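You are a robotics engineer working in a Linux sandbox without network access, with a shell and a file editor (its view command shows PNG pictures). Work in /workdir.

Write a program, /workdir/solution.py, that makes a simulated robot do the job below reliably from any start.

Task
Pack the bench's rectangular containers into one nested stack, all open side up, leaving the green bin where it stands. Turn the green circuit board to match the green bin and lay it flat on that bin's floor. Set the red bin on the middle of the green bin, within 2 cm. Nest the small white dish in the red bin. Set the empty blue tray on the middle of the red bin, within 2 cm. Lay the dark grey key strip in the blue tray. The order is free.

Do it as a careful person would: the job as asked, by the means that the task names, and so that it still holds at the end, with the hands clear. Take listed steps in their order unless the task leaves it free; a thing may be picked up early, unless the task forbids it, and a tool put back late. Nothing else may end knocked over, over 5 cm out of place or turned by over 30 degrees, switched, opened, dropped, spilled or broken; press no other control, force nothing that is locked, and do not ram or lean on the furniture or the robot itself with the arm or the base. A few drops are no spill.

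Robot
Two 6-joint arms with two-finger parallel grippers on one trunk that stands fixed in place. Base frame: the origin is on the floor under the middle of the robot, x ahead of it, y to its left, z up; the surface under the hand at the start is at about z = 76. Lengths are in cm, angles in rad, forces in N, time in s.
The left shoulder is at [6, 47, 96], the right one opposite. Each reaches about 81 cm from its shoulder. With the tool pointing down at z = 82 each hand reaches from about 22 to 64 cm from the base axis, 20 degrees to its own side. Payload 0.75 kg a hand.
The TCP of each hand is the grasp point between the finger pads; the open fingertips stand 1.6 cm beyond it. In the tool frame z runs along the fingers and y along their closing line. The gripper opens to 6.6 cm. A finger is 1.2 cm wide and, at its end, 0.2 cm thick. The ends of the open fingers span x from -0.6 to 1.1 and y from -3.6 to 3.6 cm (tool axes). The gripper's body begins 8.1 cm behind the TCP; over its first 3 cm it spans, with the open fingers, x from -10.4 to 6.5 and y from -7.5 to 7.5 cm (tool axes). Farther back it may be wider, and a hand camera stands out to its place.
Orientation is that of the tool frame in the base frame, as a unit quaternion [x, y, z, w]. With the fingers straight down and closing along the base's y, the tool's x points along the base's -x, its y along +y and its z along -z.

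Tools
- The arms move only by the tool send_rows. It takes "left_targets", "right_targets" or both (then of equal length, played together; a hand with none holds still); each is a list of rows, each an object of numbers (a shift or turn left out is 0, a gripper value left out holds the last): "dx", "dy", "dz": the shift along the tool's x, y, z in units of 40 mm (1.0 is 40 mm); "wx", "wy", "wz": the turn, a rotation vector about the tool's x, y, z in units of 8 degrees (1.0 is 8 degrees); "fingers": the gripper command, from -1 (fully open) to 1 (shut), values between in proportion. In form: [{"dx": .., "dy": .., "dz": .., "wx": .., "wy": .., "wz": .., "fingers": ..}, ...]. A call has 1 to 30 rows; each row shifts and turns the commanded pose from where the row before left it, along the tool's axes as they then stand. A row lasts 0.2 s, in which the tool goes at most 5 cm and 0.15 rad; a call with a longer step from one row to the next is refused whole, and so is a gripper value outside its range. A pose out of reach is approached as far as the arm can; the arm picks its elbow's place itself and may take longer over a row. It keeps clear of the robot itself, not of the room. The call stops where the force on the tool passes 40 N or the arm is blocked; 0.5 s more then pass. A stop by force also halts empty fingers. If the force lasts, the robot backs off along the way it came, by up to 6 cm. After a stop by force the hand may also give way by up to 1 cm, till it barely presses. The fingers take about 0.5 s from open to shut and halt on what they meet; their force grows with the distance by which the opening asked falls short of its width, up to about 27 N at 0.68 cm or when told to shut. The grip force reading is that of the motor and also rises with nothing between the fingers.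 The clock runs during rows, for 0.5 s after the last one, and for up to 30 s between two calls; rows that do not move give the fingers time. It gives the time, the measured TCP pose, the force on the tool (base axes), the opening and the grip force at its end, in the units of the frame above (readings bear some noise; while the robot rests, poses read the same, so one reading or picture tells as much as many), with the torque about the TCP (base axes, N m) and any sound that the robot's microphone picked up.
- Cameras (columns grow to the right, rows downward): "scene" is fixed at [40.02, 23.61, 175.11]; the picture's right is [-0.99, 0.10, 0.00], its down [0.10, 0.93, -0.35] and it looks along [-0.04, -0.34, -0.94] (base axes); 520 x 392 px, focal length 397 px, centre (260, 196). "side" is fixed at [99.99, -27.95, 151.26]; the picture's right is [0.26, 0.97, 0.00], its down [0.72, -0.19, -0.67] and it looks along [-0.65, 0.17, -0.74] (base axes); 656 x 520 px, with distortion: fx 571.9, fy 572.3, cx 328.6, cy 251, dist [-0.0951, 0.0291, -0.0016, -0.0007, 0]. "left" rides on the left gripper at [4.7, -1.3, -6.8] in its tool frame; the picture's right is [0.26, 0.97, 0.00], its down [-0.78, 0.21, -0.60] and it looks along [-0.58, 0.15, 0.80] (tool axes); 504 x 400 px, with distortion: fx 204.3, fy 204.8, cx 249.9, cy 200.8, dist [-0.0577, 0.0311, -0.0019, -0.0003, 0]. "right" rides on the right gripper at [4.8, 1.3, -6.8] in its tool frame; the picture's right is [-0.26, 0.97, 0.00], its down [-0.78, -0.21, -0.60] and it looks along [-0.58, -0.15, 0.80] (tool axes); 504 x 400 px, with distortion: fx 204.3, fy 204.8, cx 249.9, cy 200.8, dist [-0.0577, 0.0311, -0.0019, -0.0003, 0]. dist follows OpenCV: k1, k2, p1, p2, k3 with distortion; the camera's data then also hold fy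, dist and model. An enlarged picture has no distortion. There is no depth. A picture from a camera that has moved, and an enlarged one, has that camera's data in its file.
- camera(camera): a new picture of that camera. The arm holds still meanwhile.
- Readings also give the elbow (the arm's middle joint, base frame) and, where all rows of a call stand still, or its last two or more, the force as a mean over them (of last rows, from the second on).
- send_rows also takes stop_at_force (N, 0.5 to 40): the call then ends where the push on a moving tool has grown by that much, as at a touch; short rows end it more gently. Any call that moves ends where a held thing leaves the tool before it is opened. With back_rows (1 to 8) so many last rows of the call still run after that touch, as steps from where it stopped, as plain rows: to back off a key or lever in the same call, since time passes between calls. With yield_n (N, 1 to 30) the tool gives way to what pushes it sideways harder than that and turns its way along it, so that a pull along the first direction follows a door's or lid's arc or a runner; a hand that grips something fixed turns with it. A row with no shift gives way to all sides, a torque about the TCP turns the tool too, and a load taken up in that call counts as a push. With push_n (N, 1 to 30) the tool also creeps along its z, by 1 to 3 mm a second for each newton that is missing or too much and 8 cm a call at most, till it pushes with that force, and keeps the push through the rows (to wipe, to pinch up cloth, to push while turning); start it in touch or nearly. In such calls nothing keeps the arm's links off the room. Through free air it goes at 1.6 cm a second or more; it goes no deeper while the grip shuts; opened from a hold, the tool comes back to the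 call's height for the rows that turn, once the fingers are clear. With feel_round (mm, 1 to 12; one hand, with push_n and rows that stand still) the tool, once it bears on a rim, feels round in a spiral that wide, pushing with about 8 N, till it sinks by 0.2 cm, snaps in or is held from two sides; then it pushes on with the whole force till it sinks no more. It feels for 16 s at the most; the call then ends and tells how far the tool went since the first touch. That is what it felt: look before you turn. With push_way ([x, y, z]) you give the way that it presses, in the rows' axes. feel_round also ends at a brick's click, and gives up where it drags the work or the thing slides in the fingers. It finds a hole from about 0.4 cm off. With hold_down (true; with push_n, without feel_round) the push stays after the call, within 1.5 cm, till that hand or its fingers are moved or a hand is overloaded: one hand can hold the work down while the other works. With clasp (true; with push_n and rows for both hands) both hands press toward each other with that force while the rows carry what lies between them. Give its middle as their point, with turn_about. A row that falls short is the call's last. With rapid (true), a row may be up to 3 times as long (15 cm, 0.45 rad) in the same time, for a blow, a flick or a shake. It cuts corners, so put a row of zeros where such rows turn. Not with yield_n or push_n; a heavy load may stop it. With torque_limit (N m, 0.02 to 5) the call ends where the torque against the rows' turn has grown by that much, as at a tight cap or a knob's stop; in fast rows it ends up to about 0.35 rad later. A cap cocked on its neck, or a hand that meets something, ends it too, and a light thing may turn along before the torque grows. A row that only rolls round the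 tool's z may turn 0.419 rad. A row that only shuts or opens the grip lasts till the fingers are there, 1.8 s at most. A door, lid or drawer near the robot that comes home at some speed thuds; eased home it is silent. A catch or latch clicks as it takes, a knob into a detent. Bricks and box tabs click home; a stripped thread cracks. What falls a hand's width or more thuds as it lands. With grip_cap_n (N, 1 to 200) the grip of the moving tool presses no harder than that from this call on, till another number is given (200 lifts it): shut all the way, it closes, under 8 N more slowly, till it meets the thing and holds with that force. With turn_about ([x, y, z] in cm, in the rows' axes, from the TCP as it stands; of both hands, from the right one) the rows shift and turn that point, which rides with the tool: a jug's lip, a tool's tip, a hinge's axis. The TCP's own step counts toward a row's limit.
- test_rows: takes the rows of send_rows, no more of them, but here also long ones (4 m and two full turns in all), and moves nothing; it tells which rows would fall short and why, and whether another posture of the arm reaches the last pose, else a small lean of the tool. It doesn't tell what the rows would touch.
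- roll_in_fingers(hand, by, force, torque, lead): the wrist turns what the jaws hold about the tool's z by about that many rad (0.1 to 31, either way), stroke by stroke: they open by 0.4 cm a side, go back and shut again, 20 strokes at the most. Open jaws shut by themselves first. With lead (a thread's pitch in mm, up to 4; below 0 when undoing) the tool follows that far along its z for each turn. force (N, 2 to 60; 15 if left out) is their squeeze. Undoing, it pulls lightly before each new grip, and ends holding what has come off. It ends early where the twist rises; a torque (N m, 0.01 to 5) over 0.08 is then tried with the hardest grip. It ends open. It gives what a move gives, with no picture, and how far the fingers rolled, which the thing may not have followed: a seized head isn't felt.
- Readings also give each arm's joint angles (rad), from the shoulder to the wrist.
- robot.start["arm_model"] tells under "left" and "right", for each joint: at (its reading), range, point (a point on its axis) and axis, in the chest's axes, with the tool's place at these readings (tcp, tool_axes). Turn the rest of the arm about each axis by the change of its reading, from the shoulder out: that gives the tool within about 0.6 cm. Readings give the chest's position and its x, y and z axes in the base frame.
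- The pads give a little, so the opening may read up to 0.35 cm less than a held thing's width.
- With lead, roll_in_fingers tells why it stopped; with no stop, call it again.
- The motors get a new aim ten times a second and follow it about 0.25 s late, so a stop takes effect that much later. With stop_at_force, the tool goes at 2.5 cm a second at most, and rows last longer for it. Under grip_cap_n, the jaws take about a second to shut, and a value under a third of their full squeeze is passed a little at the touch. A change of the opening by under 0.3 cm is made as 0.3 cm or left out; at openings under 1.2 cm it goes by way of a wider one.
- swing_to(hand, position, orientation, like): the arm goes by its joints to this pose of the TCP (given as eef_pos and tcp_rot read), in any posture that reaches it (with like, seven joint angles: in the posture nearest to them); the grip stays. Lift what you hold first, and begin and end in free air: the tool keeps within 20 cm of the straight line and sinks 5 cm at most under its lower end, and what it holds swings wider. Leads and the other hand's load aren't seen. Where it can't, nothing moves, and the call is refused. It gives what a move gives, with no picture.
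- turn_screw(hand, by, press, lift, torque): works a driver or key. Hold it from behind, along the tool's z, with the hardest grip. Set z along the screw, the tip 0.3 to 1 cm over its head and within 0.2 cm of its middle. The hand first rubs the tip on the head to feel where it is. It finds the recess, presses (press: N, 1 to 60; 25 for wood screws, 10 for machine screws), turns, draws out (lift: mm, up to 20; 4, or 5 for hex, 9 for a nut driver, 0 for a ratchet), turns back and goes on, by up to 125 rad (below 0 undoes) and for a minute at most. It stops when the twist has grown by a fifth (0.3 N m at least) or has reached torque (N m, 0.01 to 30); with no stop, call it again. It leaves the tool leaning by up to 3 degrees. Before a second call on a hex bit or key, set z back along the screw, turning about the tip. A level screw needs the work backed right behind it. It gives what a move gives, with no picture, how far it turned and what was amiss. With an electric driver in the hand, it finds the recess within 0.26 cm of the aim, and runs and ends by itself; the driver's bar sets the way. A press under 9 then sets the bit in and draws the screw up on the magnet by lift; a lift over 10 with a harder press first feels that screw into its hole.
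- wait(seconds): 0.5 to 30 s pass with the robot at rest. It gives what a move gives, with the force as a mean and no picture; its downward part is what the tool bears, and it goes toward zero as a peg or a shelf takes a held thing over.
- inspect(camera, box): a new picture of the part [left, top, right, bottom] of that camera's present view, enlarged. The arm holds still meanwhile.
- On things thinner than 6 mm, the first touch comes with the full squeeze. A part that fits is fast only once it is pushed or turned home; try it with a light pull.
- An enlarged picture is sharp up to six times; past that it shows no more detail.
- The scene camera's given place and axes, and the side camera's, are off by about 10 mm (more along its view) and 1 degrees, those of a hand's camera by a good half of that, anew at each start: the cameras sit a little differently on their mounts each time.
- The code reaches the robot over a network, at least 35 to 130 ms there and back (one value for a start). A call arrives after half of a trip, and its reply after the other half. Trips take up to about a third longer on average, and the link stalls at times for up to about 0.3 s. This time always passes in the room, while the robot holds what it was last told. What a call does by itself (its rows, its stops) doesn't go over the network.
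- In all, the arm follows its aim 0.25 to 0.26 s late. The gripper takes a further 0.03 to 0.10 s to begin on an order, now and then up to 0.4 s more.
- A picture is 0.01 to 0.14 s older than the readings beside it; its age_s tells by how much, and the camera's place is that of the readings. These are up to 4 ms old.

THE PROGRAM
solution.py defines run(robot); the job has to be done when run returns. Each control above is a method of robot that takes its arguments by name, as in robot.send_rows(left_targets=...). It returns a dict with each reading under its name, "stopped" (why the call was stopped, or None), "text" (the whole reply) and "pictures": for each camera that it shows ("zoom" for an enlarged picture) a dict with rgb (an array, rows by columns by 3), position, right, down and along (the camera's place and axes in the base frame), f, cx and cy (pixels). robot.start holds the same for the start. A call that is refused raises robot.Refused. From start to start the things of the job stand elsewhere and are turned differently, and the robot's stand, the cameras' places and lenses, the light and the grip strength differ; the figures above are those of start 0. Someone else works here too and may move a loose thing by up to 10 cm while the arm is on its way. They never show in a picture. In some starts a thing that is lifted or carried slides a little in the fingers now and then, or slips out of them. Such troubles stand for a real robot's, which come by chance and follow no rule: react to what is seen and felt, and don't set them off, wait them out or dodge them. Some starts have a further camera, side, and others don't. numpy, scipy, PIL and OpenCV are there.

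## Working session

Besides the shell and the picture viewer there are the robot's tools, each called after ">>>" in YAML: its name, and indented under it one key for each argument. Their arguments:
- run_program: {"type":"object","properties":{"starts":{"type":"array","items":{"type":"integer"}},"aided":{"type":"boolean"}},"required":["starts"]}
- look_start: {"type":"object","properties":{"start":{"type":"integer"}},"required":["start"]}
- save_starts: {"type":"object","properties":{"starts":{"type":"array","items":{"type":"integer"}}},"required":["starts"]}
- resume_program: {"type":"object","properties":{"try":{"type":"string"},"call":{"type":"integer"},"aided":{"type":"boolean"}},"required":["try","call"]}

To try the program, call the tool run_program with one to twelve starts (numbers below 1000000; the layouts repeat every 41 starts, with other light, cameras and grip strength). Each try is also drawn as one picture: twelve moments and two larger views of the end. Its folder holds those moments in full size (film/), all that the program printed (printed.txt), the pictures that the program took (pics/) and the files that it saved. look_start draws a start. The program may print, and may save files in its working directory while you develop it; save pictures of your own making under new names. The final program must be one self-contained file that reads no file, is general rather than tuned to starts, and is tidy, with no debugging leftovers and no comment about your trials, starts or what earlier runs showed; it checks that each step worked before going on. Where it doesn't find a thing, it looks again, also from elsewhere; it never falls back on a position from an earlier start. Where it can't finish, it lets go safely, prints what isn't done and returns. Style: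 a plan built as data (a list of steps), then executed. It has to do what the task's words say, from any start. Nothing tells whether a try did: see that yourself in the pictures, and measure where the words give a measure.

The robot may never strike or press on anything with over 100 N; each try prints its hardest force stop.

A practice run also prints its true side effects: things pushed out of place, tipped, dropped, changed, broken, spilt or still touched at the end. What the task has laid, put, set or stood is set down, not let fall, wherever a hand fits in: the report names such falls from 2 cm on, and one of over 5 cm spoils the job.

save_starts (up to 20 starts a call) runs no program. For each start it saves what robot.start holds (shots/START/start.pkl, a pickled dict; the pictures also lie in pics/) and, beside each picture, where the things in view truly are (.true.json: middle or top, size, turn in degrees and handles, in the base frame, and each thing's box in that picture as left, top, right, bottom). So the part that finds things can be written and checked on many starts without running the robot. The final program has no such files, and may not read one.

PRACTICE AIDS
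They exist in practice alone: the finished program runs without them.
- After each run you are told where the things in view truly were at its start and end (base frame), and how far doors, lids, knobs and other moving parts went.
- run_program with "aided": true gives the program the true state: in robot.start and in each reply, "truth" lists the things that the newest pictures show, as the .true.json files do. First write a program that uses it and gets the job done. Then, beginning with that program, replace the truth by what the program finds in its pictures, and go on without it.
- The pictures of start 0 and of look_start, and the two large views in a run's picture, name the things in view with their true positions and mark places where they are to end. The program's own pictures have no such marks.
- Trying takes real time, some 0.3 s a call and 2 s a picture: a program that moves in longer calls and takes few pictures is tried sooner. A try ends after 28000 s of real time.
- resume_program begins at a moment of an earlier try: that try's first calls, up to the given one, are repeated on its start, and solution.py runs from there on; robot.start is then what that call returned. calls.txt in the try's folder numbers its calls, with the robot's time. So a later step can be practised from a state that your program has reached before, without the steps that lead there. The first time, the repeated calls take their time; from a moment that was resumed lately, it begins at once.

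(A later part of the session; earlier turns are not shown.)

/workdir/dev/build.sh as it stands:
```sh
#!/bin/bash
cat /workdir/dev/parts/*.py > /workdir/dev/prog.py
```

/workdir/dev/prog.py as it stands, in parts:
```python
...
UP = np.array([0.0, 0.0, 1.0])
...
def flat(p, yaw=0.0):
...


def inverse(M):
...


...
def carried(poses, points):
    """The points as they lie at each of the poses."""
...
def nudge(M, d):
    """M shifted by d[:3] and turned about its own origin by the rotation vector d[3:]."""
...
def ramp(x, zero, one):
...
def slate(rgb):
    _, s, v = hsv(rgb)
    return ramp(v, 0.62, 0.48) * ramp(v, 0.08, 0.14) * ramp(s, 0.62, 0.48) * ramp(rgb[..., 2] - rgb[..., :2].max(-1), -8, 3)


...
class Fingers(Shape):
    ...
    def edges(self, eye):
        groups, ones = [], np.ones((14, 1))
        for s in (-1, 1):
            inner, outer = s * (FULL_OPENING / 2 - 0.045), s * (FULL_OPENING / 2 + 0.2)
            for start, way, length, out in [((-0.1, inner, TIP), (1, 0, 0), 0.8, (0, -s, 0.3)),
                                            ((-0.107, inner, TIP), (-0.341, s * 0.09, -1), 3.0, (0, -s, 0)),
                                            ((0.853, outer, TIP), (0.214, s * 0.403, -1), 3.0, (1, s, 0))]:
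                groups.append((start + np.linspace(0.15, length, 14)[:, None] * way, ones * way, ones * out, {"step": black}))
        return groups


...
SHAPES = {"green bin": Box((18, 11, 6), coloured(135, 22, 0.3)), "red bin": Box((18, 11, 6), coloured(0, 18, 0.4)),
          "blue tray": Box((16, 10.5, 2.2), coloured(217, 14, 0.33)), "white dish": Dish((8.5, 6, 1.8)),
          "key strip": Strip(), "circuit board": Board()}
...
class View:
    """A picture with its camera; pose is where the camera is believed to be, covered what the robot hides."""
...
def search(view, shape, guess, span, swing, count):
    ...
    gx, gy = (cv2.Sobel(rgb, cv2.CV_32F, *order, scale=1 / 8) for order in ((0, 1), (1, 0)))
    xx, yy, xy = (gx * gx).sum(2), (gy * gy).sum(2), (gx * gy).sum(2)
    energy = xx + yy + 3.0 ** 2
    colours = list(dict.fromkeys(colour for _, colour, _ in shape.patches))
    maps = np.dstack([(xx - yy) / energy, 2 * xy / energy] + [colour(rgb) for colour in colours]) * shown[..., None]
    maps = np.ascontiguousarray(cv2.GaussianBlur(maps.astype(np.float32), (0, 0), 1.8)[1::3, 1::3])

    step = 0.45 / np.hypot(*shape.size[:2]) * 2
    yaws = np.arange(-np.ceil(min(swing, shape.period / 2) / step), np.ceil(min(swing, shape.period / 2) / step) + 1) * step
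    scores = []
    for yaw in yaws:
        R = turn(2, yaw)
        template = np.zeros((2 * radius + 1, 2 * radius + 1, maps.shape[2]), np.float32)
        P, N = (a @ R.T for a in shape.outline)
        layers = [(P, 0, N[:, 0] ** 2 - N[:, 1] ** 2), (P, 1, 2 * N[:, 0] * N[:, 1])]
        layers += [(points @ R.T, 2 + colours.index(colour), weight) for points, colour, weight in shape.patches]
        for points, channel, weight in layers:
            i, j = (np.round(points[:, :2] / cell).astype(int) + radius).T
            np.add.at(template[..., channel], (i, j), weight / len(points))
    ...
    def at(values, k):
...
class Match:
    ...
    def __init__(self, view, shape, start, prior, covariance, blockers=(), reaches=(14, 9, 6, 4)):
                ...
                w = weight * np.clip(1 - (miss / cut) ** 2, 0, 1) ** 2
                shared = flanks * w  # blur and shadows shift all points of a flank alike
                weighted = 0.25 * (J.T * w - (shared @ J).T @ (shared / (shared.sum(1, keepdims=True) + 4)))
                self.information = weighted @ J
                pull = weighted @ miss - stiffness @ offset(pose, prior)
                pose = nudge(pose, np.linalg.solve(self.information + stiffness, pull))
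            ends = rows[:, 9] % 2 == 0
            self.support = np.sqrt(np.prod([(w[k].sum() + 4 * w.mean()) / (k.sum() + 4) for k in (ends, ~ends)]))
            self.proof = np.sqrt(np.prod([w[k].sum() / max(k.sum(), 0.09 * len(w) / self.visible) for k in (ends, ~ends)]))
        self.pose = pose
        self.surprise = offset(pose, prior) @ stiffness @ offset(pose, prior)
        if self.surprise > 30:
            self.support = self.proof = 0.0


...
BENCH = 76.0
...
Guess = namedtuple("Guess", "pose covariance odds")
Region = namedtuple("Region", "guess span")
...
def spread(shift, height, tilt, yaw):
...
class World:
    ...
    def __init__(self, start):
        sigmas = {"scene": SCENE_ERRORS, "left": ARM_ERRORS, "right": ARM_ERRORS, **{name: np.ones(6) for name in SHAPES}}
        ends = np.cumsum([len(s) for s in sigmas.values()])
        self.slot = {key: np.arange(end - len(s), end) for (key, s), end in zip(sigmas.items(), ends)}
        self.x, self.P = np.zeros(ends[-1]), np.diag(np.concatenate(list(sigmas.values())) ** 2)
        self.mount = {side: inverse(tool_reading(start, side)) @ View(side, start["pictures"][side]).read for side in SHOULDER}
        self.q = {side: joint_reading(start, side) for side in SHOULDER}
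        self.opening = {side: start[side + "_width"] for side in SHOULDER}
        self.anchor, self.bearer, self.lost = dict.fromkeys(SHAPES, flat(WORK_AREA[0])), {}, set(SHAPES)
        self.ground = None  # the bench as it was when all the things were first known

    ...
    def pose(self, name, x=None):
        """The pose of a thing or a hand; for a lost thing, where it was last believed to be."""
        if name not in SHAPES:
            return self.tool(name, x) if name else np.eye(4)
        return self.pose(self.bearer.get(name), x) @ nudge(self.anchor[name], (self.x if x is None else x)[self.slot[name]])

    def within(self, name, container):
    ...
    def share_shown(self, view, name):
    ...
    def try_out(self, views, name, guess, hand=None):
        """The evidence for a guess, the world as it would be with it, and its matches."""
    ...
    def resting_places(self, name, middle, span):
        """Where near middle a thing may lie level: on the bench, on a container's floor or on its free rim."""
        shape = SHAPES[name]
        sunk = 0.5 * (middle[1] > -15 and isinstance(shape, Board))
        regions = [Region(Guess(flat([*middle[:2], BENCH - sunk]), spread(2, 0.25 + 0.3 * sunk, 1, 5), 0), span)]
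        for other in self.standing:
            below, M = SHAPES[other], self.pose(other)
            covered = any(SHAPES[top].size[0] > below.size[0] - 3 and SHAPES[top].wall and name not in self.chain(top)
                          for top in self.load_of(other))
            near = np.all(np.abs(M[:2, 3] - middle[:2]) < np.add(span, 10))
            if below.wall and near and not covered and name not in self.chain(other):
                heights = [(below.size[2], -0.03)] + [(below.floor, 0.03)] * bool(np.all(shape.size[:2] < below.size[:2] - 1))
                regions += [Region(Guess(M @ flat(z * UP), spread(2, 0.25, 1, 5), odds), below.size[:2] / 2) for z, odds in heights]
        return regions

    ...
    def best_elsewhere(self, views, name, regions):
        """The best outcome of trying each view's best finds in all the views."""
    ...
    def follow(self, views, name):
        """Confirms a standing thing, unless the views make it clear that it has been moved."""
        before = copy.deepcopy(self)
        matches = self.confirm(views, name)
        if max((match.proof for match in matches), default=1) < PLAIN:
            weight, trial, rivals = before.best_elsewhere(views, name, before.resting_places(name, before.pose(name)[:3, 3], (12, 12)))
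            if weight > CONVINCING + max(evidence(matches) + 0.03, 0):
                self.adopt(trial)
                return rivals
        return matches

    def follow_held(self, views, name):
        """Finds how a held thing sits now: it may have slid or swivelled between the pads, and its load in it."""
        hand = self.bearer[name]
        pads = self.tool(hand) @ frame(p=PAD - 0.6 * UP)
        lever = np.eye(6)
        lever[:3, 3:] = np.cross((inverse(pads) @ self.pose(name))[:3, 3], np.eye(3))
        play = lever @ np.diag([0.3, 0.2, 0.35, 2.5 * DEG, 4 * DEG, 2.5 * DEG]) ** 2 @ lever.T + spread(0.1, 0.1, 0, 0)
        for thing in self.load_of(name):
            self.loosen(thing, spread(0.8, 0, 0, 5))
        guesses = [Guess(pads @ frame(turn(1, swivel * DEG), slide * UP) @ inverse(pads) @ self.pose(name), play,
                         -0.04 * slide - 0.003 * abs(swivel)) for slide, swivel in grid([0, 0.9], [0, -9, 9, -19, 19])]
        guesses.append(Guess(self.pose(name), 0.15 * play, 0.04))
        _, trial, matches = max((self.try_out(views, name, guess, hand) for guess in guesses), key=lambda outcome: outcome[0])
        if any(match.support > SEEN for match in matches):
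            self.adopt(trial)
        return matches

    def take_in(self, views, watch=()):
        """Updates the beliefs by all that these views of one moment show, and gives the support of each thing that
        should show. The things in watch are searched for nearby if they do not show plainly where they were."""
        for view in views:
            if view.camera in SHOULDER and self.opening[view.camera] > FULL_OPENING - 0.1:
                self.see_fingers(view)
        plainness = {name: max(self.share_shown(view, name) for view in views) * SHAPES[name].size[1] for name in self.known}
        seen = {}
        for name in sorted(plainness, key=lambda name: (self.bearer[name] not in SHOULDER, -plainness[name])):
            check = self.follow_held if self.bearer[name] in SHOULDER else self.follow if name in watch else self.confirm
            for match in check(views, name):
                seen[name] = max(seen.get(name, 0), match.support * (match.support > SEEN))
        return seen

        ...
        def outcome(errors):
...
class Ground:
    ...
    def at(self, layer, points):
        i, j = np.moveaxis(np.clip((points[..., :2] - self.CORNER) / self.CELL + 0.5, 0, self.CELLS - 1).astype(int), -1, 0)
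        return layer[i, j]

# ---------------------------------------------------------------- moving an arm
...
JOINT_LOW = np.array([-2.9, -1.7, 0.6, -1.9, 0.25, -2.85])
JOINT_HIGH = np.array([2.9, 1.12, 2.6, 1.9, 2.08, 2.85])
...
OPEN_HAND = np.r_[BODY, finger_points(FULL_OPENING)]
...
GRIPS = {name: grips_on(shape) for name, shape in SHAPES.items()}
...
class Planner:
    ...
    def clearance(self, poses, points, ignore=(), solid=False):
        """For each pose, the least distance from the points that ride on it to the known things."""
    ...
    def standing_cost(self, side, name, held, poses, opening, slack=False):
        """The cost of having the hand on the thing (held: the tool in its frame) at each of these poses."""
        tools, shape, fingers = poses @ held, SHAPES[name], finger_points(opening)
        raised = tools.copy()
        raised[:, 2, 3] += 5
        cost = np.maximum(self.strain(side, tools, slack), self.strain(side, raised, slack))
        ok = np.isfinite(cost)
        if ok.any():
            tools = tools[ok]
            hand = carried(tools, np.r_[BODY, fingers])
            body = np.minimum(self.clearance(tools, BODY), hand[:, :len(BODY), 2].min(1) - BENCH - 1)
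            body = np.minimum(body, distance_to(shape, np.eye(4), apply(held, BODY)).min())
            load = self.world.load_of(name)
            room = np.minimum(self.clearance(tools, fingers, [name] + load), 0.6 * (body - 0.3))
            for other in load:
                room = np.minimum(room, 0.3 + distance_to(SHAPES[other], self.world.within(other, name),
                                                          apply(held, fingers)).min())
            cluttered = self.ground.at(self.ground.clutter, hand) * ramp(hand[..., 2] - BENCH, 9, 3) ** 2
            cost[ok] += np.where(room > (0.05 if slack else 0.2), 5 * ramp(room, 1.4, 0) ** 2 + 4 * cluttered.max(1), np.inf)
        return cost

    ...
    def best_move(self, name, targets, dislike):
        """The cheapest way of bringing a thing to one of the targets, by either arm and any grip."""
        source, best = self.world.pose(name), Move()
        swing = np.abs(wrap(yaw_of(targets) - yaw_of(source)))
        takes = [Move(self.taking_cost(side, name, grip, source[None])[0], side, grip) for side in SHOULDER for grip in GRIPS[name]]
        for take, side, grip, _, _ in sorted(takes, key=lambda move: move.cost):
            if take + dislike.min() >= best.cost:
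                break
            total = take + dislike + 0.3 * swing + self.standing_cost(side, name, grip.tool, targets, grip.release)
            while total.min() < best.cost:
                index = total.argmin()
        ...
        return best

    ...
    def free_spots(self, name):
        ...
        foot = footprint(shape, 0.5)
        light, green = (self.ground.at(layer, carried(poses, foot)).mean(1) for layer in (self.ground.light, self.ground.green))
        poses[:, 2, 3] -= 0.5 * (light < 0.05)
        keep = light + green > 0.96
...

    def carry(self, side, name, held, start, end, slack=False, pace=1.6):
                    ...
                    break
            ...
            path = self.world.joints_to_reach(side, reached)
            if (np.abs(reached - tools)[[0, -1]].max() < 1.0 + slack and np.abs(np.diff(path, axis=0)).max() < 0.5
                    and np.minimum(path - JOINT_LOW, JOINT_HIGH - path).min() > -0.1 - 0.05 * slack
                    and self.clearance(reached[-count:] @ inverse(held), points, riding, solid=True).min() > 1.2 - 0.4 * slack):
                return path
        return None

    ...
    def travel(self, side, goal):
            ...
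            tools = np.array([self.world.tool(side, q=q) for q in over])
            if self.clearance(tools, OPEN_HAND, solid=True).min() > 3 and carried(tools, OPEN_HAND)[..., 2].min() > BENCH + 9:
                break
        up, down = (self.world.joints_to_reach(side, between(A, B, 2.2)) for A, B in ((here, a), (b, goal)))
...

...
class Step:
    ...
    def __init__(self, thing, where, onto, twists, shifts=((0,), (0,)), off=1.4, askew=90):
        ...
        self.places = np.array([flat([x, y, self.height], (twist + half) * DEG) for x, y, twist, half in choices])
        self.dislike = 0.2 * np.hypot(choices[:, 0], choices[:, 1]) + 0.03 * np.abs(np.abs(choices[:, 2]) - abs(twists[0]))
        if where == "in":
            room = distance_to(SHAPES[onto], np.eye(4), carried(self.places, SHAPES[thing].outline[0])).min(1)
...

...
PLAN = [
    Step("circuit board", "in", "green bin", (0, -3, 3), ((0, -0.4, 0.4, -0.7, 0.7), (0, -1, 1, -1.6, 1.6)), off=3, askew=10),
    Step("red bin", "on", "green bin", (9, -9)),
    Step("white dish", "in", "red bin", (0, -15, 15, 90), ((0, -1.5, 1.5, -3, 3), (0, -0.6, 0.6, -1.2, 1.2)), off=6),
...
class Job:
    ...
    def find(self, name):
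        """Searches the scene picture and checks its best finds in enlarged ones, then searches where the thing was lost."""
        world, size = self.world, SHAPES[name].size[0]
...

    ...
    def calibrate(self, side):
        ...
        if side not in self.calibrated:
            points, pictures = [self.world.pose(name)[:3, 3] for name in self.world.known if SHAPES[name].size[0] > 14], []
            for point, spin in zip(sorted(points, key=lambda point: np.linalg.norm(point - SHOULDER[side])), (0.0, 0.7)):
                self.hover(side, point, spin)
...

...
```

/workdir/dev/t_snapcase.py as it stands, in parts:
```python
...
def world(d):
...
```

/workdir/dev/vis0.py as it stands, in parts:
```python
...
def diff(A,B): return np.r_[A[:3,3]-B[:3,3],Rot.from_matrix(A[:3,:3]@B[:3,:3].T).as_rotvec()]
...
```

```bash
cd /workdir/dev && python - <<'E'
import glob
def sub(a,b):
    hits=[f for f in glob.glob('parts/*.py') if a in open(f).read()]; assert len(hits)==1,(a,hits)
    s=open(hits[0]).read(); assert s.count(a)==1,a; open(hits[0],'w').write(s.replace(a,b))
sub('''    return ramp(v, 0.62, 0.48) * ramp(v, 0.08, 0.14) * ramp(s, 0.62, 0.48) * ramp(rgb[..., 2] - rgb[..., :2].max(-1), -8, 3)
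''','''    bluish = ramp(rgb[..., 2] - rgb[..., :2].max(-1), -8, 3)
    return ramp(v, 0.62, 0.48) * ramp(v, 0.08, 0.14) * ramp(s, 0.62, 0.48) * bluish
''')
sub('''                groups.append((start + np.linspace(0.15, length, 14)[:, None] * way, ones * way, ones * out, {"step": black}))
''','''                points = start + np.linspace(0.15, length, 14)[:, None] * way
                groups.append((points, ones * way, ones * out, {"step": black}))
''')
sub('''    yaws = np.arange(-np.ceil(min(swing, shape.period / 2) / step), np.ceil(min(swing, shape.period / 2) / step) + 1) * step
    scores = []
''','''    steps = np.ceil(min(swing, shape.period / 2) / step)
    yaws, scores = np.arange(-steps, steps + 1) * step, []
''')
sub('''            self.proof = np.sqrt(np.prod([w[k].sum() / max(k.sum(), 0.09 * len(w) / self.visible) for k in (ends, ~ends)]))
''','''            enough = 0.09 * len(w) / self.visible
            self.proof = np.sqrt(np.prod([w[k].sum() / max(k.sum(), enough) for k in (ends, ~ends)]))
''')
sub('''View(side, start["pictures"][side]).read for side in SHOULDER}
''','''View(side, start["pictures"][side]).read
                      for side in SHOULDER}
''')
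sub('''        return self.pose(self.bearer.get(name), x) @ nudge(self.anchor[name], (self.x if x is None else x)[self.slot[name]])
''','''        error = (self.x if x is None else x)[self.slot[name]]
        return self.pose(self.bearer.get(name), x) @ nudge(self.anchor[name], error)
''')
sub('''                heights = [(below.size[2], -0.03)] + [(below.floor, 0.03)] * bool(np.all(shape.size[:2] < below.size[:2] - 1))
                regions += [Region(Guess(M @ flat(z * UP), spread(2, 0.25, 1, 5), odds), below.size[:2] / 2) for z, odds in heights]
''','''                fits = bool(np.all(shape.size[:2] < below.size[:2] - 1))
                for z, odds in [(below.size[2], -0.03)] + [(below.floor, 0.03)] * fits:
                    regions.append(Region(Guess(M @ flat(z * UP), spread(2, 0.25, 1, 5), odds), below.size[:2] / 2))
''')
sub('''            weight, trial, rivals = before.best_elsewhere(views, name, before.resting_places(name, before.pose(name)[:3, 3], (12, 12)))
''','''            nearby = before.resting_places(name, before.pose(name)[:3, 3], (12, 12))
            weight, trial, rivals = before.best_elsewhere(views, name, nearby)
''')
sub('''        _, trial, matches = max((self.try_out(views, name, guess, hand) for guess in guesses), key=lambda outcome: outcome[0])
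''','''        outcomes = [self.try_out(views, name, guess, hand) for guess in guesses]
        _, trial, matches = max(outcomes, key=lambda outcome: outcome[0])
''')
sub('''        plainness = {name: max(self.share_shown(view, name) for view in views) * SHAPES[name].size[1] for name in self.known}
''','''        plainness = {name: max(self.share_shown(view, name) for view in views) * SHAPES[name].size[1]
                     for name in self.known}
''')
sub('''        i, j = np.moveaxis(np.clip((points[..., :2] - self.CORNER) / self.CELL + 0.5, 0, self.CELLS - 1).astype(int), -1, 0)
        return layer[i, j]
''','''        cells = np.clip((points[..., :2] - self.CORNER) / self.CELL + 0.5, 0, self.CELLS - 1).astype(int)
        return layer[cells[..., 0], cells[..., 1]]
''')
sub('''            cost[ok] += np.where(room > (0.05 if slack else 0.2), 5 * ramp(room, 1.4, 0) ** 2 + 4 * cluttered.max(1), np.inf)
''','''            cramped = 5 * ramp(room, 1.4, 0) ** 2 + 4 * cluttered.max(1)
            cost[ok] += np.where(room > (0.05 if slack else 0.2), cramped, np.inf)
''')
sub('''side, grip) for side in SHOULDER for grip in GRIPS[name]]
''','''side, grip)
                 for side in SHOULDER for grip in GRIPS[name]]
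''')
sub('''        light, green = (self.ground.at(layer, carried(poses, foot)).mean(1) for layer in (self.ground.light, self.ground.green))
''','''        under = carried(poses, foot)
        light, green = (self.ground.at(layer, under).mean(1) for layer in (self.ground.light, self.ground.green))
''')
sub('''            if (np.abs(reached - tools)[[0, -1]].max() < 1.0 + slack and np.abs(np.diff(path, axis=0)).max() < 0.5
                    and np.minimum(path - JOINT_LOW, JOINT_HIGH - path).min() > -0.1 - 0.05 * slack
                    and self.clearance(reached[-count:] @ inverse(held), points, riding, solid=True).min() > 1.2 - 0.4 * slack):
''','''            aloft = reached[-count:] @ inverse(held)
            if (np.abs(reached - tools)[[0, -1]].max() < 1.0 + slack and np.abs(np.diff(path, axis=0)).max() < 0.5
                    and np.minimum(path - JOINT_LOW, JOINT_HIGH - path).min() > -0.1 - 0.05 * slack
                    and self.clearance(aloft, points, riding, solid=True).min() > 1.2 - 0.4 * slack):
''')
sub('''            if self.clearance(tools, OPEN_HAND, solid=True).min() > 3 and carried(tools, OPEN_HAND)[..., 2].min() > BENCH + 9:
''','''            lowest = carried(tools, OPEN_HAND)[..., 2].min()
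            if lowest > BENCH + 9 and self.clearance(tools, OPEN_HAND, solid=True).min() > 3:
''')
sub('''        self.dislike = 0.2 * np.hypot(choices[:, 0], choices[:, 1]) + 0.03 * np.abs(np.abs(choices[:, 2]) - abs(twists[0]))
''','''        self.dislike = 0.2 * np.hypot(*choices[:, :2].T) + 0.03 * np.abs(np.abs(choices[:, 2]) - abs(twists[0]))
''')
sub('''(0, -1, 1, -1.6, 1.6)), off=3, askew=10),''','''(0, -1, 1, -1.6, 1.6)),
         off=3, askew=10),''')
sub('''"""Searches the scene picture and checks its best finds in enlarged ones, then searches where the thing was lost."""''','''"""Searches the scene picture, checks its best finds in enlarged ones, then looks where the thing was lost."""''')
sub('''            points, pictures = [self.world.pose(name)[:3, 3] for name in self.world.known if SHAPES[name].size[0] > 14], []
''','''            points = [self.world.pose(name)[:3, 3] for name in self.world.known if SHAPES[name].size[0] > 14]
            pictures = []
''')
E
./build.sh; awk 'length>120{print FNR": "length}' prog.py | tr '\n' ' '; export OMP_NUM_THREADS=1; timeout 400 python replay.py 018_start44 > /tmp/r.txt; diff <(sed 's/ [0-9]*s / /g' /tmp/r.txt) <(sed 's/ [0-9]*s / /g' ../runs/018_start44/debug.txt) | head; tail -5 /tmp/r.txt
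```

```text
187: 121 467: 122 551: 121 554: 122 837: 121 943: 122 1378: 121 1430: 121 Done: the circuit board in the green bin
Done: the red bin on the green bin
Done: the white dish in the red bin
Done: the blue tray on the red bin
Done: the key strip in the blue tray
```

>>> run_program:
  starts: [41,42,43,45,46,47,49,50,51,52]
  aided: true

```text
start 41: the program ran to its end; ended at 324 s after 189 calls; force stops 0; side effects: none; picture: runs/019_start41/film.png
truly, at the start (base frame, cm): circuit board middle [51.5, 16.9, 75.8], turned 49.0 degrees; green tested bin top [50.8, -20.5, 76.2], turned 90.0 degrees; red reject bin middle [53.5, -34.8, 79.0], turned -90.0 degrees; green tested bin middle [50.8, -20.5, 79.0], turned 90.0 degrees; screw dish middle [35.3, -37.6, 76.9], turned -149.0 degrees; red reject bin top [53.5, -34.8, 76.2], turned -90.0 degrees; key strip tray middle [54.8, -7.2, 77.1], turned -92.0 degrees; silicone key strip middle [35.9, -24.3, 76.4], turned 62.0 degrees; key strip tray top [54.8, -7.2, 76.2], turned -92.0 degrees; lot card middle [36.6, -5.0, 76.1], turned -90.0 degrees; panel housing middle [36.9, -59.9, 77.5], turned -90.0 degrees; panel housing middle [43.9, -59.9, 77.5], turned -90.0 degrees; panel housing middle [51.0, -60.2, 77.5], turned -90.0 degrees; inspection stamp middle [40.0, 38.5, 79.2], turned 0.0 degrees
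truly, at the end (base frame, cm): circuit board middle [51.4, -20.7, 76.9], turned 180.0 degrees; green tested bin top [50.8, -20.5, 76.2], turned 90.0 degrees; red reject bin middle [50.9, -20.4, 85.0], turned -81.0 degrees; green tested bin middle [50.8, -20.5, 79.0], turned 90.0 degrees; screw dish middle [51.1, -20.5, 83.3], turned -172.0 degrees; red reject bin top [50.9, -20.4, 82.2], turned -81.0 degrees; key strip tray middle [50.9, -20.5, 89.1], turned -99.0 degrees; silicone key strip middle [50.9, -20.5, 88.8], turned -9.0 degrees; key strip tray top [50.9, -20.5, 88.2], turned -99.0 degrees; inspection stamp middle [40.0, 38.5, 79.2], turned 0.0 degrees; panel housing middle [36.9, -59.9, 77.5], turned -90.0 degrees; panel housing middle [43.9, -59.9, 77.5], turned -90.0 degrees; ink pad middle [53.5, 39.2, 76.1], turned -90.0 degrees; panel housing middle [51.0, -60.2, 77.5], turned -90.0 degrees; screwdriver bit middle [41.6, -82.8, 77.1], turned to -0.0 degrees (shut 0.0, open 360.0); torque ring middle [44.9, -82.8, 77.1], turned to -0.0 degrees (shut -90.0, open 90.0)
truly, parts that move: screwdriver bit turns from 0 (shut) to 360 (open) degrees: -0 at the start, -0 to -0 on the way, -0 at the end; torque ring turns from -90 (shut) to 90 (open) degrees: -0 at the start, -0 to -0 on the way, -0 at the end; tester lid turns from 0 (shut) to 100 (open) degrees: -0 at the start, -0 to -0 on the way, -0 at the end; test button slides from 0 (shut) to 4 (open) mm: -0 at the start, -0 to -0 on the way, -0 at the end; tester power switch turns from -12 (shut) to 12 (open) degrees: -12 at the start, -12 to -12 on the way, -12 at the end
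clean

start 42: the program ran to its end; ended at 326 s after 193 calls; force stops 0; side effects: none; picture: runs/019_start42/film.png
truly, at the start (base frame, cm): circuit board middle [36.5, 6.0, 75.8], turned 22.0 degrees; green tested bin top [50.8, -24.7, 76.2], turned -99.0 degrees; red reject bin middle [47.8, -44.4, 79.0], turned -90.0 degrees; green tested bin middle [50.8, -24.7, 79.0], turned -99.0 degrees; screw dish middle [30.9, -40.4, 76.9], turned 159.0 degrees; red reject bin top [47.8, -44.4, 76.2], turned -90.0 degrees; key strip tray middle [51.5, -9.8, 77.1], turned -92.0 degrees; silicone key strip middle [31.6, -23.0, 76.4], turned 145.0 degrees; key strip tray top [51.5, -9.8, 76.2], turned -92.0 degrees; lot card middle [31.6, -10.0, 76.1], turned -90.0 degrees; inspection stamp middle [35.0, 33.5, 79.2], turned 0.0 degrees
truly, at the end (base frame, cm): circuit board middle [51.4, -24.8, 76.9], turned 168.0 degrees; green tested bin top [50.8, -24.7, 76.2], turned -99.0 degrees; red reject bin middle [50.7, -24.6, 85.0], turned -91.0 degrees; green tested bin middle [50.8, -24.7, 79.0], turned -99.0 degrees; screw dish middle [50.9, -24.7, 83.3], turned 180.0 degrees; red reject bin top [50.7, -24.6, 82.2], turned -91.0 degrees; key strip tray middle [51.3, -24.5, 89.1], turned -108.0 degrees; silicone key strip middle [51.0, -24.5, 88.8], turned 162.0 degrees; key strip tray top [51.3, -24.5, 88.2], turned -108.0 degrees; inspection stamp middle [35.0, 33.5, 79.2], turned 0.0 degrees; panel housing middle [31.9, -64.9, 77.5], turned -90.0 degrees; panel housing middle [38.9, -64.9, 77.5], turned -90.0 degrees; ink pad middle [48.5, 34.2, 76.1], turned -90.0 degrees; panel housing middle [46.0, -65.2, 77.5], turned -90.0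 degrees; screwdriver bit middle [36.6, -87.8, 77.1], turned to -0.0 degrees (shut 0.0, open 360.0); tester mains plug middle [64.5, 38.8, 81.9], turned 0.0 degrees
truly, parts that move: screwdriver bit turns from 0 (shut) to 360 (open) degrees: -0 at the start, -0 to -0 on the way, -0 at the end; tester lid turns from 0 (shut) to 100 (open) degrees: -0 at the start, -0 to -0 on the way, -0 at the end; test button slides from 0 (shut) to 4 (open) mm: -0 at the start, -0 to -0 on the way, -0 at the end; tester power switch turns from -12 (shut) to 12 (open) degrees: -12 at the start, -12 to -12 on the way, -12 at the end
[54] STOP stopped in row 5 (right hand): the held thing left the tool; the commanded pose is now the measured ; While putting the circuit board in the green bin: the right arm did not finish its move: stopped in row 5 (rig

start 43: the program ran to its end; ended at 526 s after 273 calls; force stops 0; side effects: none; picture: runs/019_start43/film.png
truly, at the start (base frame, cm): circuit board middle [49.1, 14.1, 75.8], turned 172.0 degrees; green tested bin top [58.0, -17.0, 76.2], turned -90.0 degrees; red reject bin middle [60.3, -29.3, 79.0], turned -90.0 degrees; green tested bin middle [58.0, -17.0, 79.0], turned -90.0 degrees; screw dish middle [43.0, -27.1, 76.9], turned 4.0 degrees; red reject bin top [60.3, -29.3, 76.2], turned -90.0 degrees; key strip tray middle [53.7, -4.4, 77.1], turned -92.0 degrees; silicone key strip middle [40.2, -14.3, 76.4], turned 84.0 degrees; key strip tray top [53.7, -4.4, 76.2], turned -92.0 degrees; lot card middle [41.6, 0.0, 76.1], turned -90.0 degrees; panel housing middle [41.9, -54.9, 77.5], turned -90.0 degrees; panel housing middle [48.9, -54.9, 77.5], turned -90.0 degrees
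truly, at the end (base frame, cm): circuit board middle [58.6, -17.9, 76.9], turned -180.0 degrees; green tested bin top [58.0, -17.0, 76.2], turned -90.0 degrees; red reject bin middle [58.2, -17.0, 85.0], turned -99.0 degrees; green tested bin middle [58.0, -17.0, 79.0], turned -90.0 degrees; screw dish middle [58.4, -17.1, 83.3], turned -10.0 degrees; red reject bin top [58.2, -17.0, 82.2], turned -99.0 degrees; key strip tray middle [58.8, -16.7, 89.1], turned -82.0 degrees; silicone key strip middle [59.0, -16.6, 88.8], turned -172.0 degrees; key strip tray top [58.8, -16.7, 88.2], turned -82.0 degrees; inspection stamp middle [45.0, 43.5, 79.2], turned 0.0 degrees; panel housing middle [41.9, -54.9, 77.5], turned -90.0 degrees; panel housing middle [48.9, -54.9, 77.5], turned -90.0 degrees; ink pad middle [58.5, 44.2, 76.1], turned -90.0 degrees; screwdriver bit middle [46.6, -77.8, 77.1], turned to -0.0 degrees (shut 0.0, open 360.0); panel housing middle [56.0, -55.2, 77.5], turned -90.0 degrees; torque ring middle [49.9, -77.8, 77.1], turned to -0.0 degrees (shut -90.0, open 90.0)
truly, parts that move: screwdriver bit turns from 0 (shut) to 360 (open) degrees: -0 at the start, -0 to -0 on the way, -0 at the end; torque ring turns from -90 (shut) to 90 (open) degrees: -0 at the start, -0 to -0 on the way, -0 at the end; tester lid turns from 0 (shut) to 100 (open) degrees: -0 at the start, -0 to -0 on the way, -0 at the end; tester power switch turns from -12 (shut) to 12 (open) degrees: -12 at the start, -12 to -12 on the way, -12 at the end; test button slides from 0 (shut) to 4 (open) mm: -0 at the start, -0 to -0 on the way, -0 at the end; screwdriver trigger turns from 0 (shut) to 9 (open) degrees: -0 at the start, -0 to -0 on the way, -0 at the end
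While putting the circuit board in the green bin: the circuit board lies elsewhere than planned for.; [68] STOP stopped in row 20 (right hand): the held thing left the tool; the commanded pose is now the measured; While putting the circuit board in the green bin: the right arm did not finish its move: stopped in row 20 (ri; While putting the circuit board in the green bin: the circuit board is not seen where it was.; While putting the circuit board in the green bin: the circuit board is not seen where it was.; While putting the circuit board in the green bin: the circuit board is not seen where it was.

start 45: the program ran to its end; ended at 268 s after 168 calls; force stops 0; side effects: none; picture: runs/019_start45/film.png
truly, at the start (base frame, cm): circuit board middle [53.3, 0.7, 75.8], turned -105.0 degrees; green tested bin top [41.0, -33.8, 76.2], turned 84.0 degrees; red reject bin middle [45.9, -47.2, 79.0], turned -90.0 degrees; green tested bin middle [41.0, -33.8, 79.0], turned 84.0 degrees; screw dish middle [30.2, -47.8, 76.9], turned 46.0 degrees; red reject bin top [45.9, -47.2, 76.2], turned -90.0 degrees; key strip tray middle [44.0, -16.4, 77.1], turned -92.0 degrees; silicone key strip middle [23.8, -34.1, 76.4], turned -99.0 degrees; key strip tray top [44.0, -16.4, 76.2], turned -92.0 degrees; tester mains plug middle [59.5, 33.8, 81.9], turned 0.0 degrees; ink pad middle [43.5, 29.2, 76.1], turned -90.0 degrees; inspection stamp middle [30.0, 28.5, 79.2], turned 0.0 degrees; panel housing middle [41.0, -70.2, 77.5], turned -90.0 degrees; panel housing middle [33.9, -69.9, 77.5], turned -90.0 degrees; tester power switch middle [65.1, -34.3, 80.8], turned to -12.0 degrees (shut -12.0, open 12.0); panel housing middle [26.9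, -69.9, 77.5], turned -90.0 degrees
truly, at the end (base frame, cm): circuit board middle [41.6, -34.9, 76.9], turned 175.0 degrees; green tested bin top [41.1, -33.8, 76.2], turned 84.0 degrees; red reject bin middle [41.1, -33.8, 85.0], turned -86.0 degrees; green tested bin middle [41.1, -33.8, 79.0], turned 84.0 degrees; screw dish middle [41.3, -33.1, 83.3], turned 3.0 degrees; red reject bin top [41.1, -33.8, 82.2], turned -86.0 degrees; key strip tray middle [41.0, -34.6, 89.1], turned -103.0 degrees; silicone key strip middle [41.1, -34.3, 88.8], turned 168.0 degrees; key strip tray top [41.0, -34.6, 88.2], turned -103.0 degrees; inspection stamp middle [30.0, 28.5, 79.2], turned 0.0 degrees; panel housing middle [26.9, -69.9, 77.5], turned -90.0 degrees; panel housing middle [33.9, -69.9, 77.5], turned -90.0 degrees; ink pad middle [43.5, 29.2, 76.1], turned -90.0 degrees; panel housing middle [41.0, -70.2, 77.5], turned -90.0 degrees; tester mains plug middle [59.5, 33.8, 81.9], turned 0.0 degrees; screw shaker plate middle [49.6, -80.0, 77.0], turned -90.0 degrees
truly, parts that move: tester power switch turns from -12 (shut) to 12 (open) degrees: -12 at the start, -12 to -12 on the way, -12 at the end; test button slides from 0 (shut) to 4 (open) mm: -0 at the start, -0 to -0 on the way, -0 at the end; tester lid turns from 0 (shut) to 100 (open) degrees: -0 at the start, -0 to -0 on the way, -0 at the end
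clean

start 46: the program ran to its end; ended at 294 s after 168 calls; force stops 0; side effects: none; picture: runs/019_start46/film.png
truly, at the start (base frame, cm): circuit board middle [45.6, 19.0, 75.8], turned -159.0 degrees; green tested bin top [55.8, -20.7, 76.2], turned -91.0 degrees; red reject bin middle [53.6, -37.0, 79.0], turned -90.0 degrees; green tested bin middle [55.8, -20.7, 79.0], turned -91.0 degrees; screw dish middle [37.7, -37.3, 76.9], turned -32.0 degrees; red reject bin top [53.6, -37.0, 76.2], turned -90.0 degrees; key strip tray middle [54.1, -2.5, 77.1], turned -92.0 degrees; silicone key strip middle [37.4, -26.1, 76.4], turned 10.0 degrees; key strip tray top [54.1, -2.5, 76.2], turned -92.0 degrees; lot card middle [36.6, -5.0, 76.1], turned -90.0 degrees; inspection stamp middle [40.0, 38.5, 79.2], turned 0.0 degrees
truly, at the end (base frame, cm): circuit board middle [56.3, -20.5, 76.9], turned 180.0 degrees; green tested bin top [55.9, -20.7, 76.2], turned -91.0 degrees; red reject bin middle [55.9, -20.7, 85.0], turned -81.0 degrees; green tested bin middle [55.9, -20.7, 79.0], turned -91.0 degrees; screw dish middle [55.9, -20.6, 83.3], turned -171.0 degrees; red reject bin top [55.9, -20.7, 82.2], turned -81.0 degrees; key strip tray middle [55.9, -20.5, 89.1], turned -64.0 degrees; silicone key strip middle [55.9, -20.6, 88.8], turned 25.0 degrees; key strip tray top [55.9, -20.5, 88.2], turned -64.0 degrees; inspection stamp middle [40.0, 38.5, 79.2], turned 0.0 degrees; panel housing middle [36.9, -59.9, 77.5], turned -90.0 degrees; panel housing middle [43.9, -59.9, 77.5], turned -90.0 degrees; ink pad middle [53.5, 39.2, 76.1], turned -90.0 degrees; panel housing middle [51.0, -60.2, 77.5], turned -90.0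 degrees; screwdriver bit middle [41.6, -82.8, 77.1], turned to -0.0 degrees (shut 0.0, open 360.0); torque ring middle [44.9, -82.8, 77.1], turned to -0.0 degrees (shut -90.0, open 90.0)
truly, parts that move: screwdriver bit turns from 0 (shut) to 360 (open) degrees: -0 at the start, -0 to -0 on the way, -0 at the end; torque ring turns from -90 (shut) to 90 (open) degrees: -0 at the start, -0 to -0 on the way, -0 at the end; tester lid turns from 0 (shut) to 100 (open) degrees: -0 at the start, -0 to -0 on the way, -0 at the end; tester power switch turns from -12 (shut) to 12 (open) degrees: -12 at the start, -12 to -12 on the way, -12 at the end; test button slides from 0 (shut) to 4 (open) mm: -0 at the start, -0 to -0 on the way, -0 at the end
clean

start 47: the program ran to its end; ended at 331 s after 191 calls; force stops 0; side effects: none; picture: runs/019_start47/film.png
truly, at the start (base frame, cm): circuit board middle [43.4, 19.6, 75.8], turned -10.0 degrees; green tested bin top [55.9, -21.3, 76.2], turned 104.0 degrees; red reject bin middle [54.2, -37.1, 79.0], turned -90.0 degrees; green tested bin middle [55.9, -21.3, 79.0], turned 104.0 degrees; screw dish middle [36.3, -36.1, 76.9], turned -56.0 degrees; red reject bin top [54.2, -37.1, 76.2], turned -90.0 degrees; key strip tray middle [52.8, -3.6, 77.1], turned -92.0 degrees; silicone key strip middle [39.8, -22.8, 76.4], turned 100.0 degrees; key strip tray top [52.8, -3.6, 76.2], turned -92.0 degrees; lot card middle [36.6, -5.0, 76.1], turned -90.0 degrees; panel housing middle [36.9, -59.9, 77.5], turned -90.0 degrees; panel housing middle [43.9, -59.9, 77.5], turned -90.0 degrees; panel housing middle [51.0, -60.2, 77.5], turned -90.0 degrees
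truly, at the end (base frame, cm): circuit board middle [56.2, -21.3, 76.9], turned -166.0 degrees; green tested bin top [55.9, -21.3, 76.2], turned 104.0 degrees; red reject bin middle [55.8, -21.5, 85.0], turned -85.0 degrees; green tested bin middle [55.9, -21.3, 79.0], turned 104.0 degrees; screw dish middle [55.9, -21.5, 83.3], turned -175.0 degrees; red reject bin top [55.8, -21.5, 82.2], turned -85.0 degrees; key strip tray middle [56.2, -21.5, 89.1], turned -68.0 degrees; silicone key strip middle [56.2, -21.5, 88.8], turned -158.0 degrees; key strip tray top [56.2, -21.5, 88.2], turned -68.0 degrees; inspection stamp middle [40.0, 38.5, 79.2], turned 0.0 degrees; panel housing middle [36.9, -59.9, 77.5], turned -90.0 degrees; panel housing middle [43.9, -59.9, 77.5], turned -90.0 degrees; ink pad middle [53.5, 39.2, 76.1], turned -90.0 degrees; panel housing middle [51.0, -60.2, 77.5], turned -90.0 degrees; screwdriver bit middle [41.6, -82.8, 77.1], turned to -0.0 degrees (shut 0.0, open 360.0); torque ring middle [44.9, -82.8, 77.1], turned to -0.0 degrees (shut -90.0, open 90.0)
truly, parts that move: screwdriver bit turns from 0 (shut) to 360 (open) degrees: -0 at the start, -0 to -0 on the way, -0 at the end; torque ring turns from -90 (shut) to 90 (open) degrees: -0 at the start, -0 to -0 on the way, -0 at the end; tester lid turns from 0 (shut) to 100 (open) degrees: -0 at the start, -0 to -0 on the way, -0 at the end; tester power switch turns from -12 (shut) to 12 (open) degrees: -12 at the start, -12 to -12 on the way, -12 at the end; test button slides from 0 (shut) to 4 (open) mm: -0 at the start, -0 to -0 on the way, -0 at the end
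clean

start 49: the program ran to its end; ended at 277 s after 172 calls; force stops 0; side effects: none; picture: runs/019_start49/film.png
truly, at the start (base frame, cm): circuit board middle [48.7, 11.2, 75.8], turned -167.0 degrees; green tested bin top [51.7, -21.0, 76.2], turned -85.0 degrees; red reject bin middle [55.0, -36.2, 79.0], turned -90.0 degrees; green tested bin middle [51.7, -21.0, 79.0], turned -85.0 degrees; screw dish middle [34.9, -33.5, 76.9], turned -82.0 degrees; red reject bin top [55.0, -36.2, 76.2], turned -90.0 degrees; key strip tray middle [53.6, -4.7, 77.1], turned -92.0 degrees; silicone key strip middle [32.5, -20.6, 76.4], turned 94.0 degrees; key strip tray top [53.6, -4.7, 76.2], turned -92.0 degrees; lot card middle [36.6, -5.0, 76.1], turned -90.0 degrees; panel housing middle [36.9, -59.9, 77.5], turned -90.0 degrees; panel housing middle [43.9, -59.9, 77.5], turned -90.0 degrees; panel housing middle [51.0, -60.2, 77.5], turned -90.0 degrees
truly, at the end (base frame, cm): circuit board middle [52.2, -20.8, 76.9], turned -175.0 degrees; green tested bin top [51.7, -21.0, 76.2], turned -85.0 degrees; red reject bin middle [51.8, -20.8, 85.0], turned -94.0 degrees; green tested bin middle [51.7, -21.0, 79.0], turned -85.0 degrees; screw dish middle [51.6, -20.7, 83.3], turned 176.0 degrees; red reject bin top [51.8, -20.8, 82.2], turned -94.0 degrees; key strip tray middle [51.9, -20.6, 89.1], turned -77.0 degrees; silicone key strip middle [51.8, -20.5, 88.8], turned 12.0 degrees; key strip tray top [51.9, -20.6, 88.2], turned -77.0 degrees; inspection stamp middle [40.0, 38.5, 79.2], turned 0.0 degrees; panel housing middle [36.9, -59.9, 77.5], turned -90.0 degrees; panel housing middle [43.9, -59.9, 77.5], turned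 -90.0 degrees; ink pad middle [53.5, 39.2, 76.1], turned -90.0 degrees; panel housing middle [51.0, -60.2, 77.5], turned -90.0 degrees; screwdriver bit middle [41.6, -82.8, 77.1], turned to -0.0 degrees (shut 0.0, open 360.0); torque ring middle [44.9, -82.8, 77.1], turned to -0.0 degrees (shut -90.0, open 90.0)
truly, parts that move: screwdriver bit turns from 0 (shut) to 360 (open) degrees: -0 at the start, -0 to -0 on the way, -0 at the end; torque ring turns from -90 (shut) to 90 (open) degrees: -0 at the start, -0 to -0 on the way, -0 at the end; tester lid turns from 0 (shut) to 100 (open) degrees: -0 at the start, -0 to -0 on the way, -0 at the end; tester power switch turns from -12 (shut) to 12 (open) degrees: -12 at the start, -12 to -12 on the way, -12 at the end; test button slides from 0 (shut) to 4 (open) mm: -0 at the start, -0 to -0 on the way, -0 at the end
clean

start 50: the program ran to its end; ended at 309 s after 183 calls; force stops 0; side effects: none; picture: runs/019_start50/film.png
truly, at the start (base frame, cm): circuit board middle [58.0, 15.0, 75.8], turned -21.0 degrees; green tested bin top [53.0, -22.0, 76.2], turned -90.0 degrees; red reject bin middle [52.3, -36.3, 79.0], turned -90.0 degrees; green tested bin middle [53.0, -22.0, 79.0], turned -90.0 degrees; screw dish middle [36.1, -34.0, 76.9], turned 0.0 degrees; red reject bin top [52.3, -36.3, 76.2], turned -90.0 degrees; key strip tray middle [52.5, -9.6, 77.1], turned -92.0 degrees; silicone key strip middle [37.5, -21.8, 76.4], turned 131.0 degrees; key strip tray top [52.5, -9.6, 76.2], turned -92.0 degrees; lot card middle [36.6, -5.0, 76.1], turned -90.0 degrees; panel housing middle [36.9, -59.9, 77.5], turned -90.0 degrees; panel housing middle [43.9, -59.9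, 77.5], turned -90.0 degrees; panel housing middle [51.0, -60.2, 77.5], turned -90.0 degrees; inspection stamp middle [40.0, 38.5, 79.2], turned 0.0 degrees
truly, at the end (base frame, cm): circuit board middle [53.5, -22.1, 76.9], turned 177.0 degrees; green tested bin top [53.0, -22.0, 76.2], turned -90.0 degrees; red reject bin middle [53.1, -22.8, 85.0], turned -81.0 degrees; green tested bin middle [53.0, -22.0, 79.0], turned -90.0 degrees; screw dish middle [53.1, -23.1, 83.3], turned 8.0 degrees; red reject bin top [53.1, -22.8, 82.2], turned -81.0 degrees; key strip tray middle [53.2, -23.1, 89.1], turned -99.0 degrees; silicone key strip middle [53.4, -23.3, 88.8], turned 172.0 degrees; key strip tray top [53.2, -23.1, 88.2], turned -99.0 degrees; inspection stamp middle [40.0, 38.5, 79.2], turned 0.0 degrees; panel housing middle [36.9, -59.9, 77.5], turned -90.0 degrees; panel housing middle [43.9, -59.9, 77.5], turned -90.0 degrees; ink pad middle [53.5, 39.2, 76.1], turned -90.0 degrees; panel housing middle [51.0, -60.2, 77.5], turned -90.0 degrees; screwdriver bit middle [41.6, -82.8, 77.1], turned to -0.0 degrees (shut 0.0, open 360.0); torque ring middle [44.9, -82.8, 77.1], turned to -0.0 degrees (shut -90.0, open 90.0)
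truly, parts that move: screwdriver bit turns from 0 (shut) to 360 (open) degrees: -0 at the start, -0 to -0 on the way, -0 at the end; torque ring turns from -90 (shut) to 90 (open) degrees: -0 at the start, -0 to -0 on the way, -0 at the end; tester lid turns from 0 (shut) to 100 (open) degrees: -0 at the start, -0 to -0 on the way, -0 at the end; test button slides from 0 (shut) to 4 (open) mm: -0 at the start, -0 to -0 on the way, -0 at the end; tester power switch turns from -12 (shut) to 12 (open) degrees: -12 at the start, -12 to -12 on the way, -12 at the end
clean

start 51: the program ran to its end; ended at 401 s after 225 calls; force stops 0; side effects: none; picture: runs/019_start51/film.png
truly, at the start (base frame, cm): circuit board middle [54.4, 28.9, 75.8], turned -91.0 degrees; green tested bin top [58.5, -15.5, 76.2], turned -83.0 degrees; red reject bin middle [60.9, -30.8, 79.0], turned -90.0 degrees; green tested bin middle [58.5, -15.5, 79.0], turned -83.0 degrees; screw dish middle [41.0, -34.4, 76.9], turned -49.0 degrees; red reject bin top [60.9, -30.8, 76.2], turned -90.0 degrees; key strip tray middle [54.2, 2.3, 77.1], turned -92.0 degrees; silicone key strip middle [40.5, -13.2, 76.4], turned -133.0 degrees; key strip tray top [54.2, 2.3, 76.2], turned -92.0 degrees; lot card middle [41.6, 0.0, 76.1], turned -90.0 degrees; panel housing middle [41.9, -54.9, 77.5], turned -90.0 degrees
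truly, at the end (base frame, cm): circuit board middle [59.1, -16.2, 76.9], turned -173.0 degrees; green tested bin top [58.5, -15.5, 76.2], turned -83.0 degrees; red reject bin middle [58.6, -15.5, 85.0], turned -93.0 degrees; green tested bin middle [58.5, -15.5, 79.0], turned -83.0 degrees; screw dish middle [58.7, -14.8, 83.3], turned 177.0 degrees; red reject bin top [58.6, -15.5, 82.2], turned -93.0 degrees; key strip tray middle [58.8, -15.4, 89.1], turned -77.0 degrees; silicone key strip middle [58.8, -15.5, 88.8], turned -167.0 degrees; key strip tray top [58.8, -15.4, 88.2], turned -77.0 degrees; inspection stamp middle [45.0, 43.5, 79.2], turned 0.0 degrees; panel housing middle [41.9, -54.9, 77.5], turned -90.0 degrees; panel housing middle [48.9, -54.9, 77.5], turned -90.0 degrees; ink pad middle [58.5, 44.2, 76.1], turned -90.0 degrees; screwdriver bit middle [46.6, -77.8, 77.1], turned to -0.0 degrees (shut 0.0, open 360.0); panel housing middle [56.0, -55.2, 77.5], turned -90.0 degrees; torque ring middle [49.9, -77.8, 77.1], turned to -0.0 degrees (shut -90.0, open 90.0)
truly, parts that move: screwdriver bit turns from 0 (shut) to 360 (open) degrees: -0 at the start, -0 to -0 on the way, -0 at the end; torque ring turns from -90 (shut) to 90 (open) degrees: -0 at the start, -0 to -0 on the way, -0 at the end; tester power switch turns from -12 (shut) to 12 (open) degrees: -12 at the start, -12 to -12 on the way, -12 at the end; test button slides from 0 (shut) to 4 (open) mm: -0 at the start, -0 to -0 on the way, -0 at the end; tester lid turns from 0 (shut) to 100 (open) degrees: -0 at the start, -0 to -0 on the way, -0 at the end
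clean

start 52: the program ran to its end; ended at 318 s after 180 calls; force stops 0; side effects: none; picture: runs/019_start52/film.png
truly, at the start (base frame, cm): circuit board middle [58.1, 14.3, 75.8], turned -35.0 degrees; green tested bin top [51.0, -20.0, 76.2], turned 93.0 degrees; red reject bin middle [56.0, -34.6, 79.0], turned -90.0 degrees; green tested bin middle [51.0, -20.0, 79.0], turned 93.0 degrees; screw dish middle [41.6, -34.3, 76.9], turned 96.0 degrees; red reject bin top [56.0, -34.6, 76.2], turned -90.0 degrees; key strip tray middle [49.5, -2.4, 77.1], turned -92.0 degrees; silicone key strip middle [34.4, -19.8, 76.4], turned 64.0 degrees; key strip tray top [49.5, -2.4, 76.2], turned -92.0 degrees; inspection stamp middle [40.0, 38.5, 79.2], turned 0.0 degrees; ink pad middle [53.5, 39.2, 76.1], turned -90.0 degrees; lot card middle [36.6, -5.0, 76.1], turned -90.0 degrees; tester mains plug middle [69.5, 43.8, 81.9], turned 0.0 degrees; panel housing middle [36.9, -59.9, 77.5], turned -90.0 degrees; panel housing middle [43.9, -59.9, 77.5], turned -90.0 degrees
truly, at the end (base frame, cm): circuit board middle [51.0, -19.7, 76.9], turned 0.0 degrees; green tested bin top [51.0, -20.0, 76.2], turned 93.0 degrees; red reject bin middle [51.0, -20.0, 85.0], turned -96.0 degrees; green tested bin middle [51.0, -20.0, 79.0], turned 93.0 degrees; screw dish middle [51.0, -19.7, 83.3], turned -6.0 degrees; red reject bin top [51.0, -20.0, 82.2], turned -96.0 degrees; key strip tray middle [51.1, -20.1, 89.1], turned -79.0 degrees; silicone key strip middle [51.0, -19.8, 88.8], turned -1.0 degrees; key strip tray top [51.1, -20.1, 88.2], turned -79.0 degrees; inspection stamp middle [40.0, 38.5, 79.2], turned 0.0 degrees;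 panel housing middle [36.9, -59.9, 77.5], turned -90.0 degrees; panel housing middle [43.9, -59.9, 77.5], turned -90.0 degrees; ink pad middle [53.5, 39.2, 76.1], turned -90.0 degrees; panel housing middle [51.0, -60.2, 77.5], turned -90.0 degrees; screwdriver bit middle [41.6, -82.8, 77.1], turned to -0.0 degrees (shut 0.0, open 360.0); torque ring middle [44.9, -82.8, 77.1], turned to 0.0 degrees (shut -90.0, open 90.0)
truly, parts that move: screwdriver bit turns from 0 (shut) to 360 (open) degrees: -0 at the start, -0 to -0 on the way, -0 at the end; torque ring turns from -90 (shut) to 90 (open) degrees: 0 at the start, 0 to 0 on the way, 0 at the end; tester lid turns from 0 (shut) to 100 (open) degrees: -0 at the start, -0 to -0 on the way, -0 at the end; tester power switch turns from -12 (shut) to 12 (open) degrees: -12 at the start, -12 to -12 on the way, -12 at the end; test button slides from 0 (shut) to 4 (open) mm: -0 at the start, -0 to -0 on the way, -0 at the end
While putting the circuit board in the green bin: the circuit board lies elsewhere than planned for.
```

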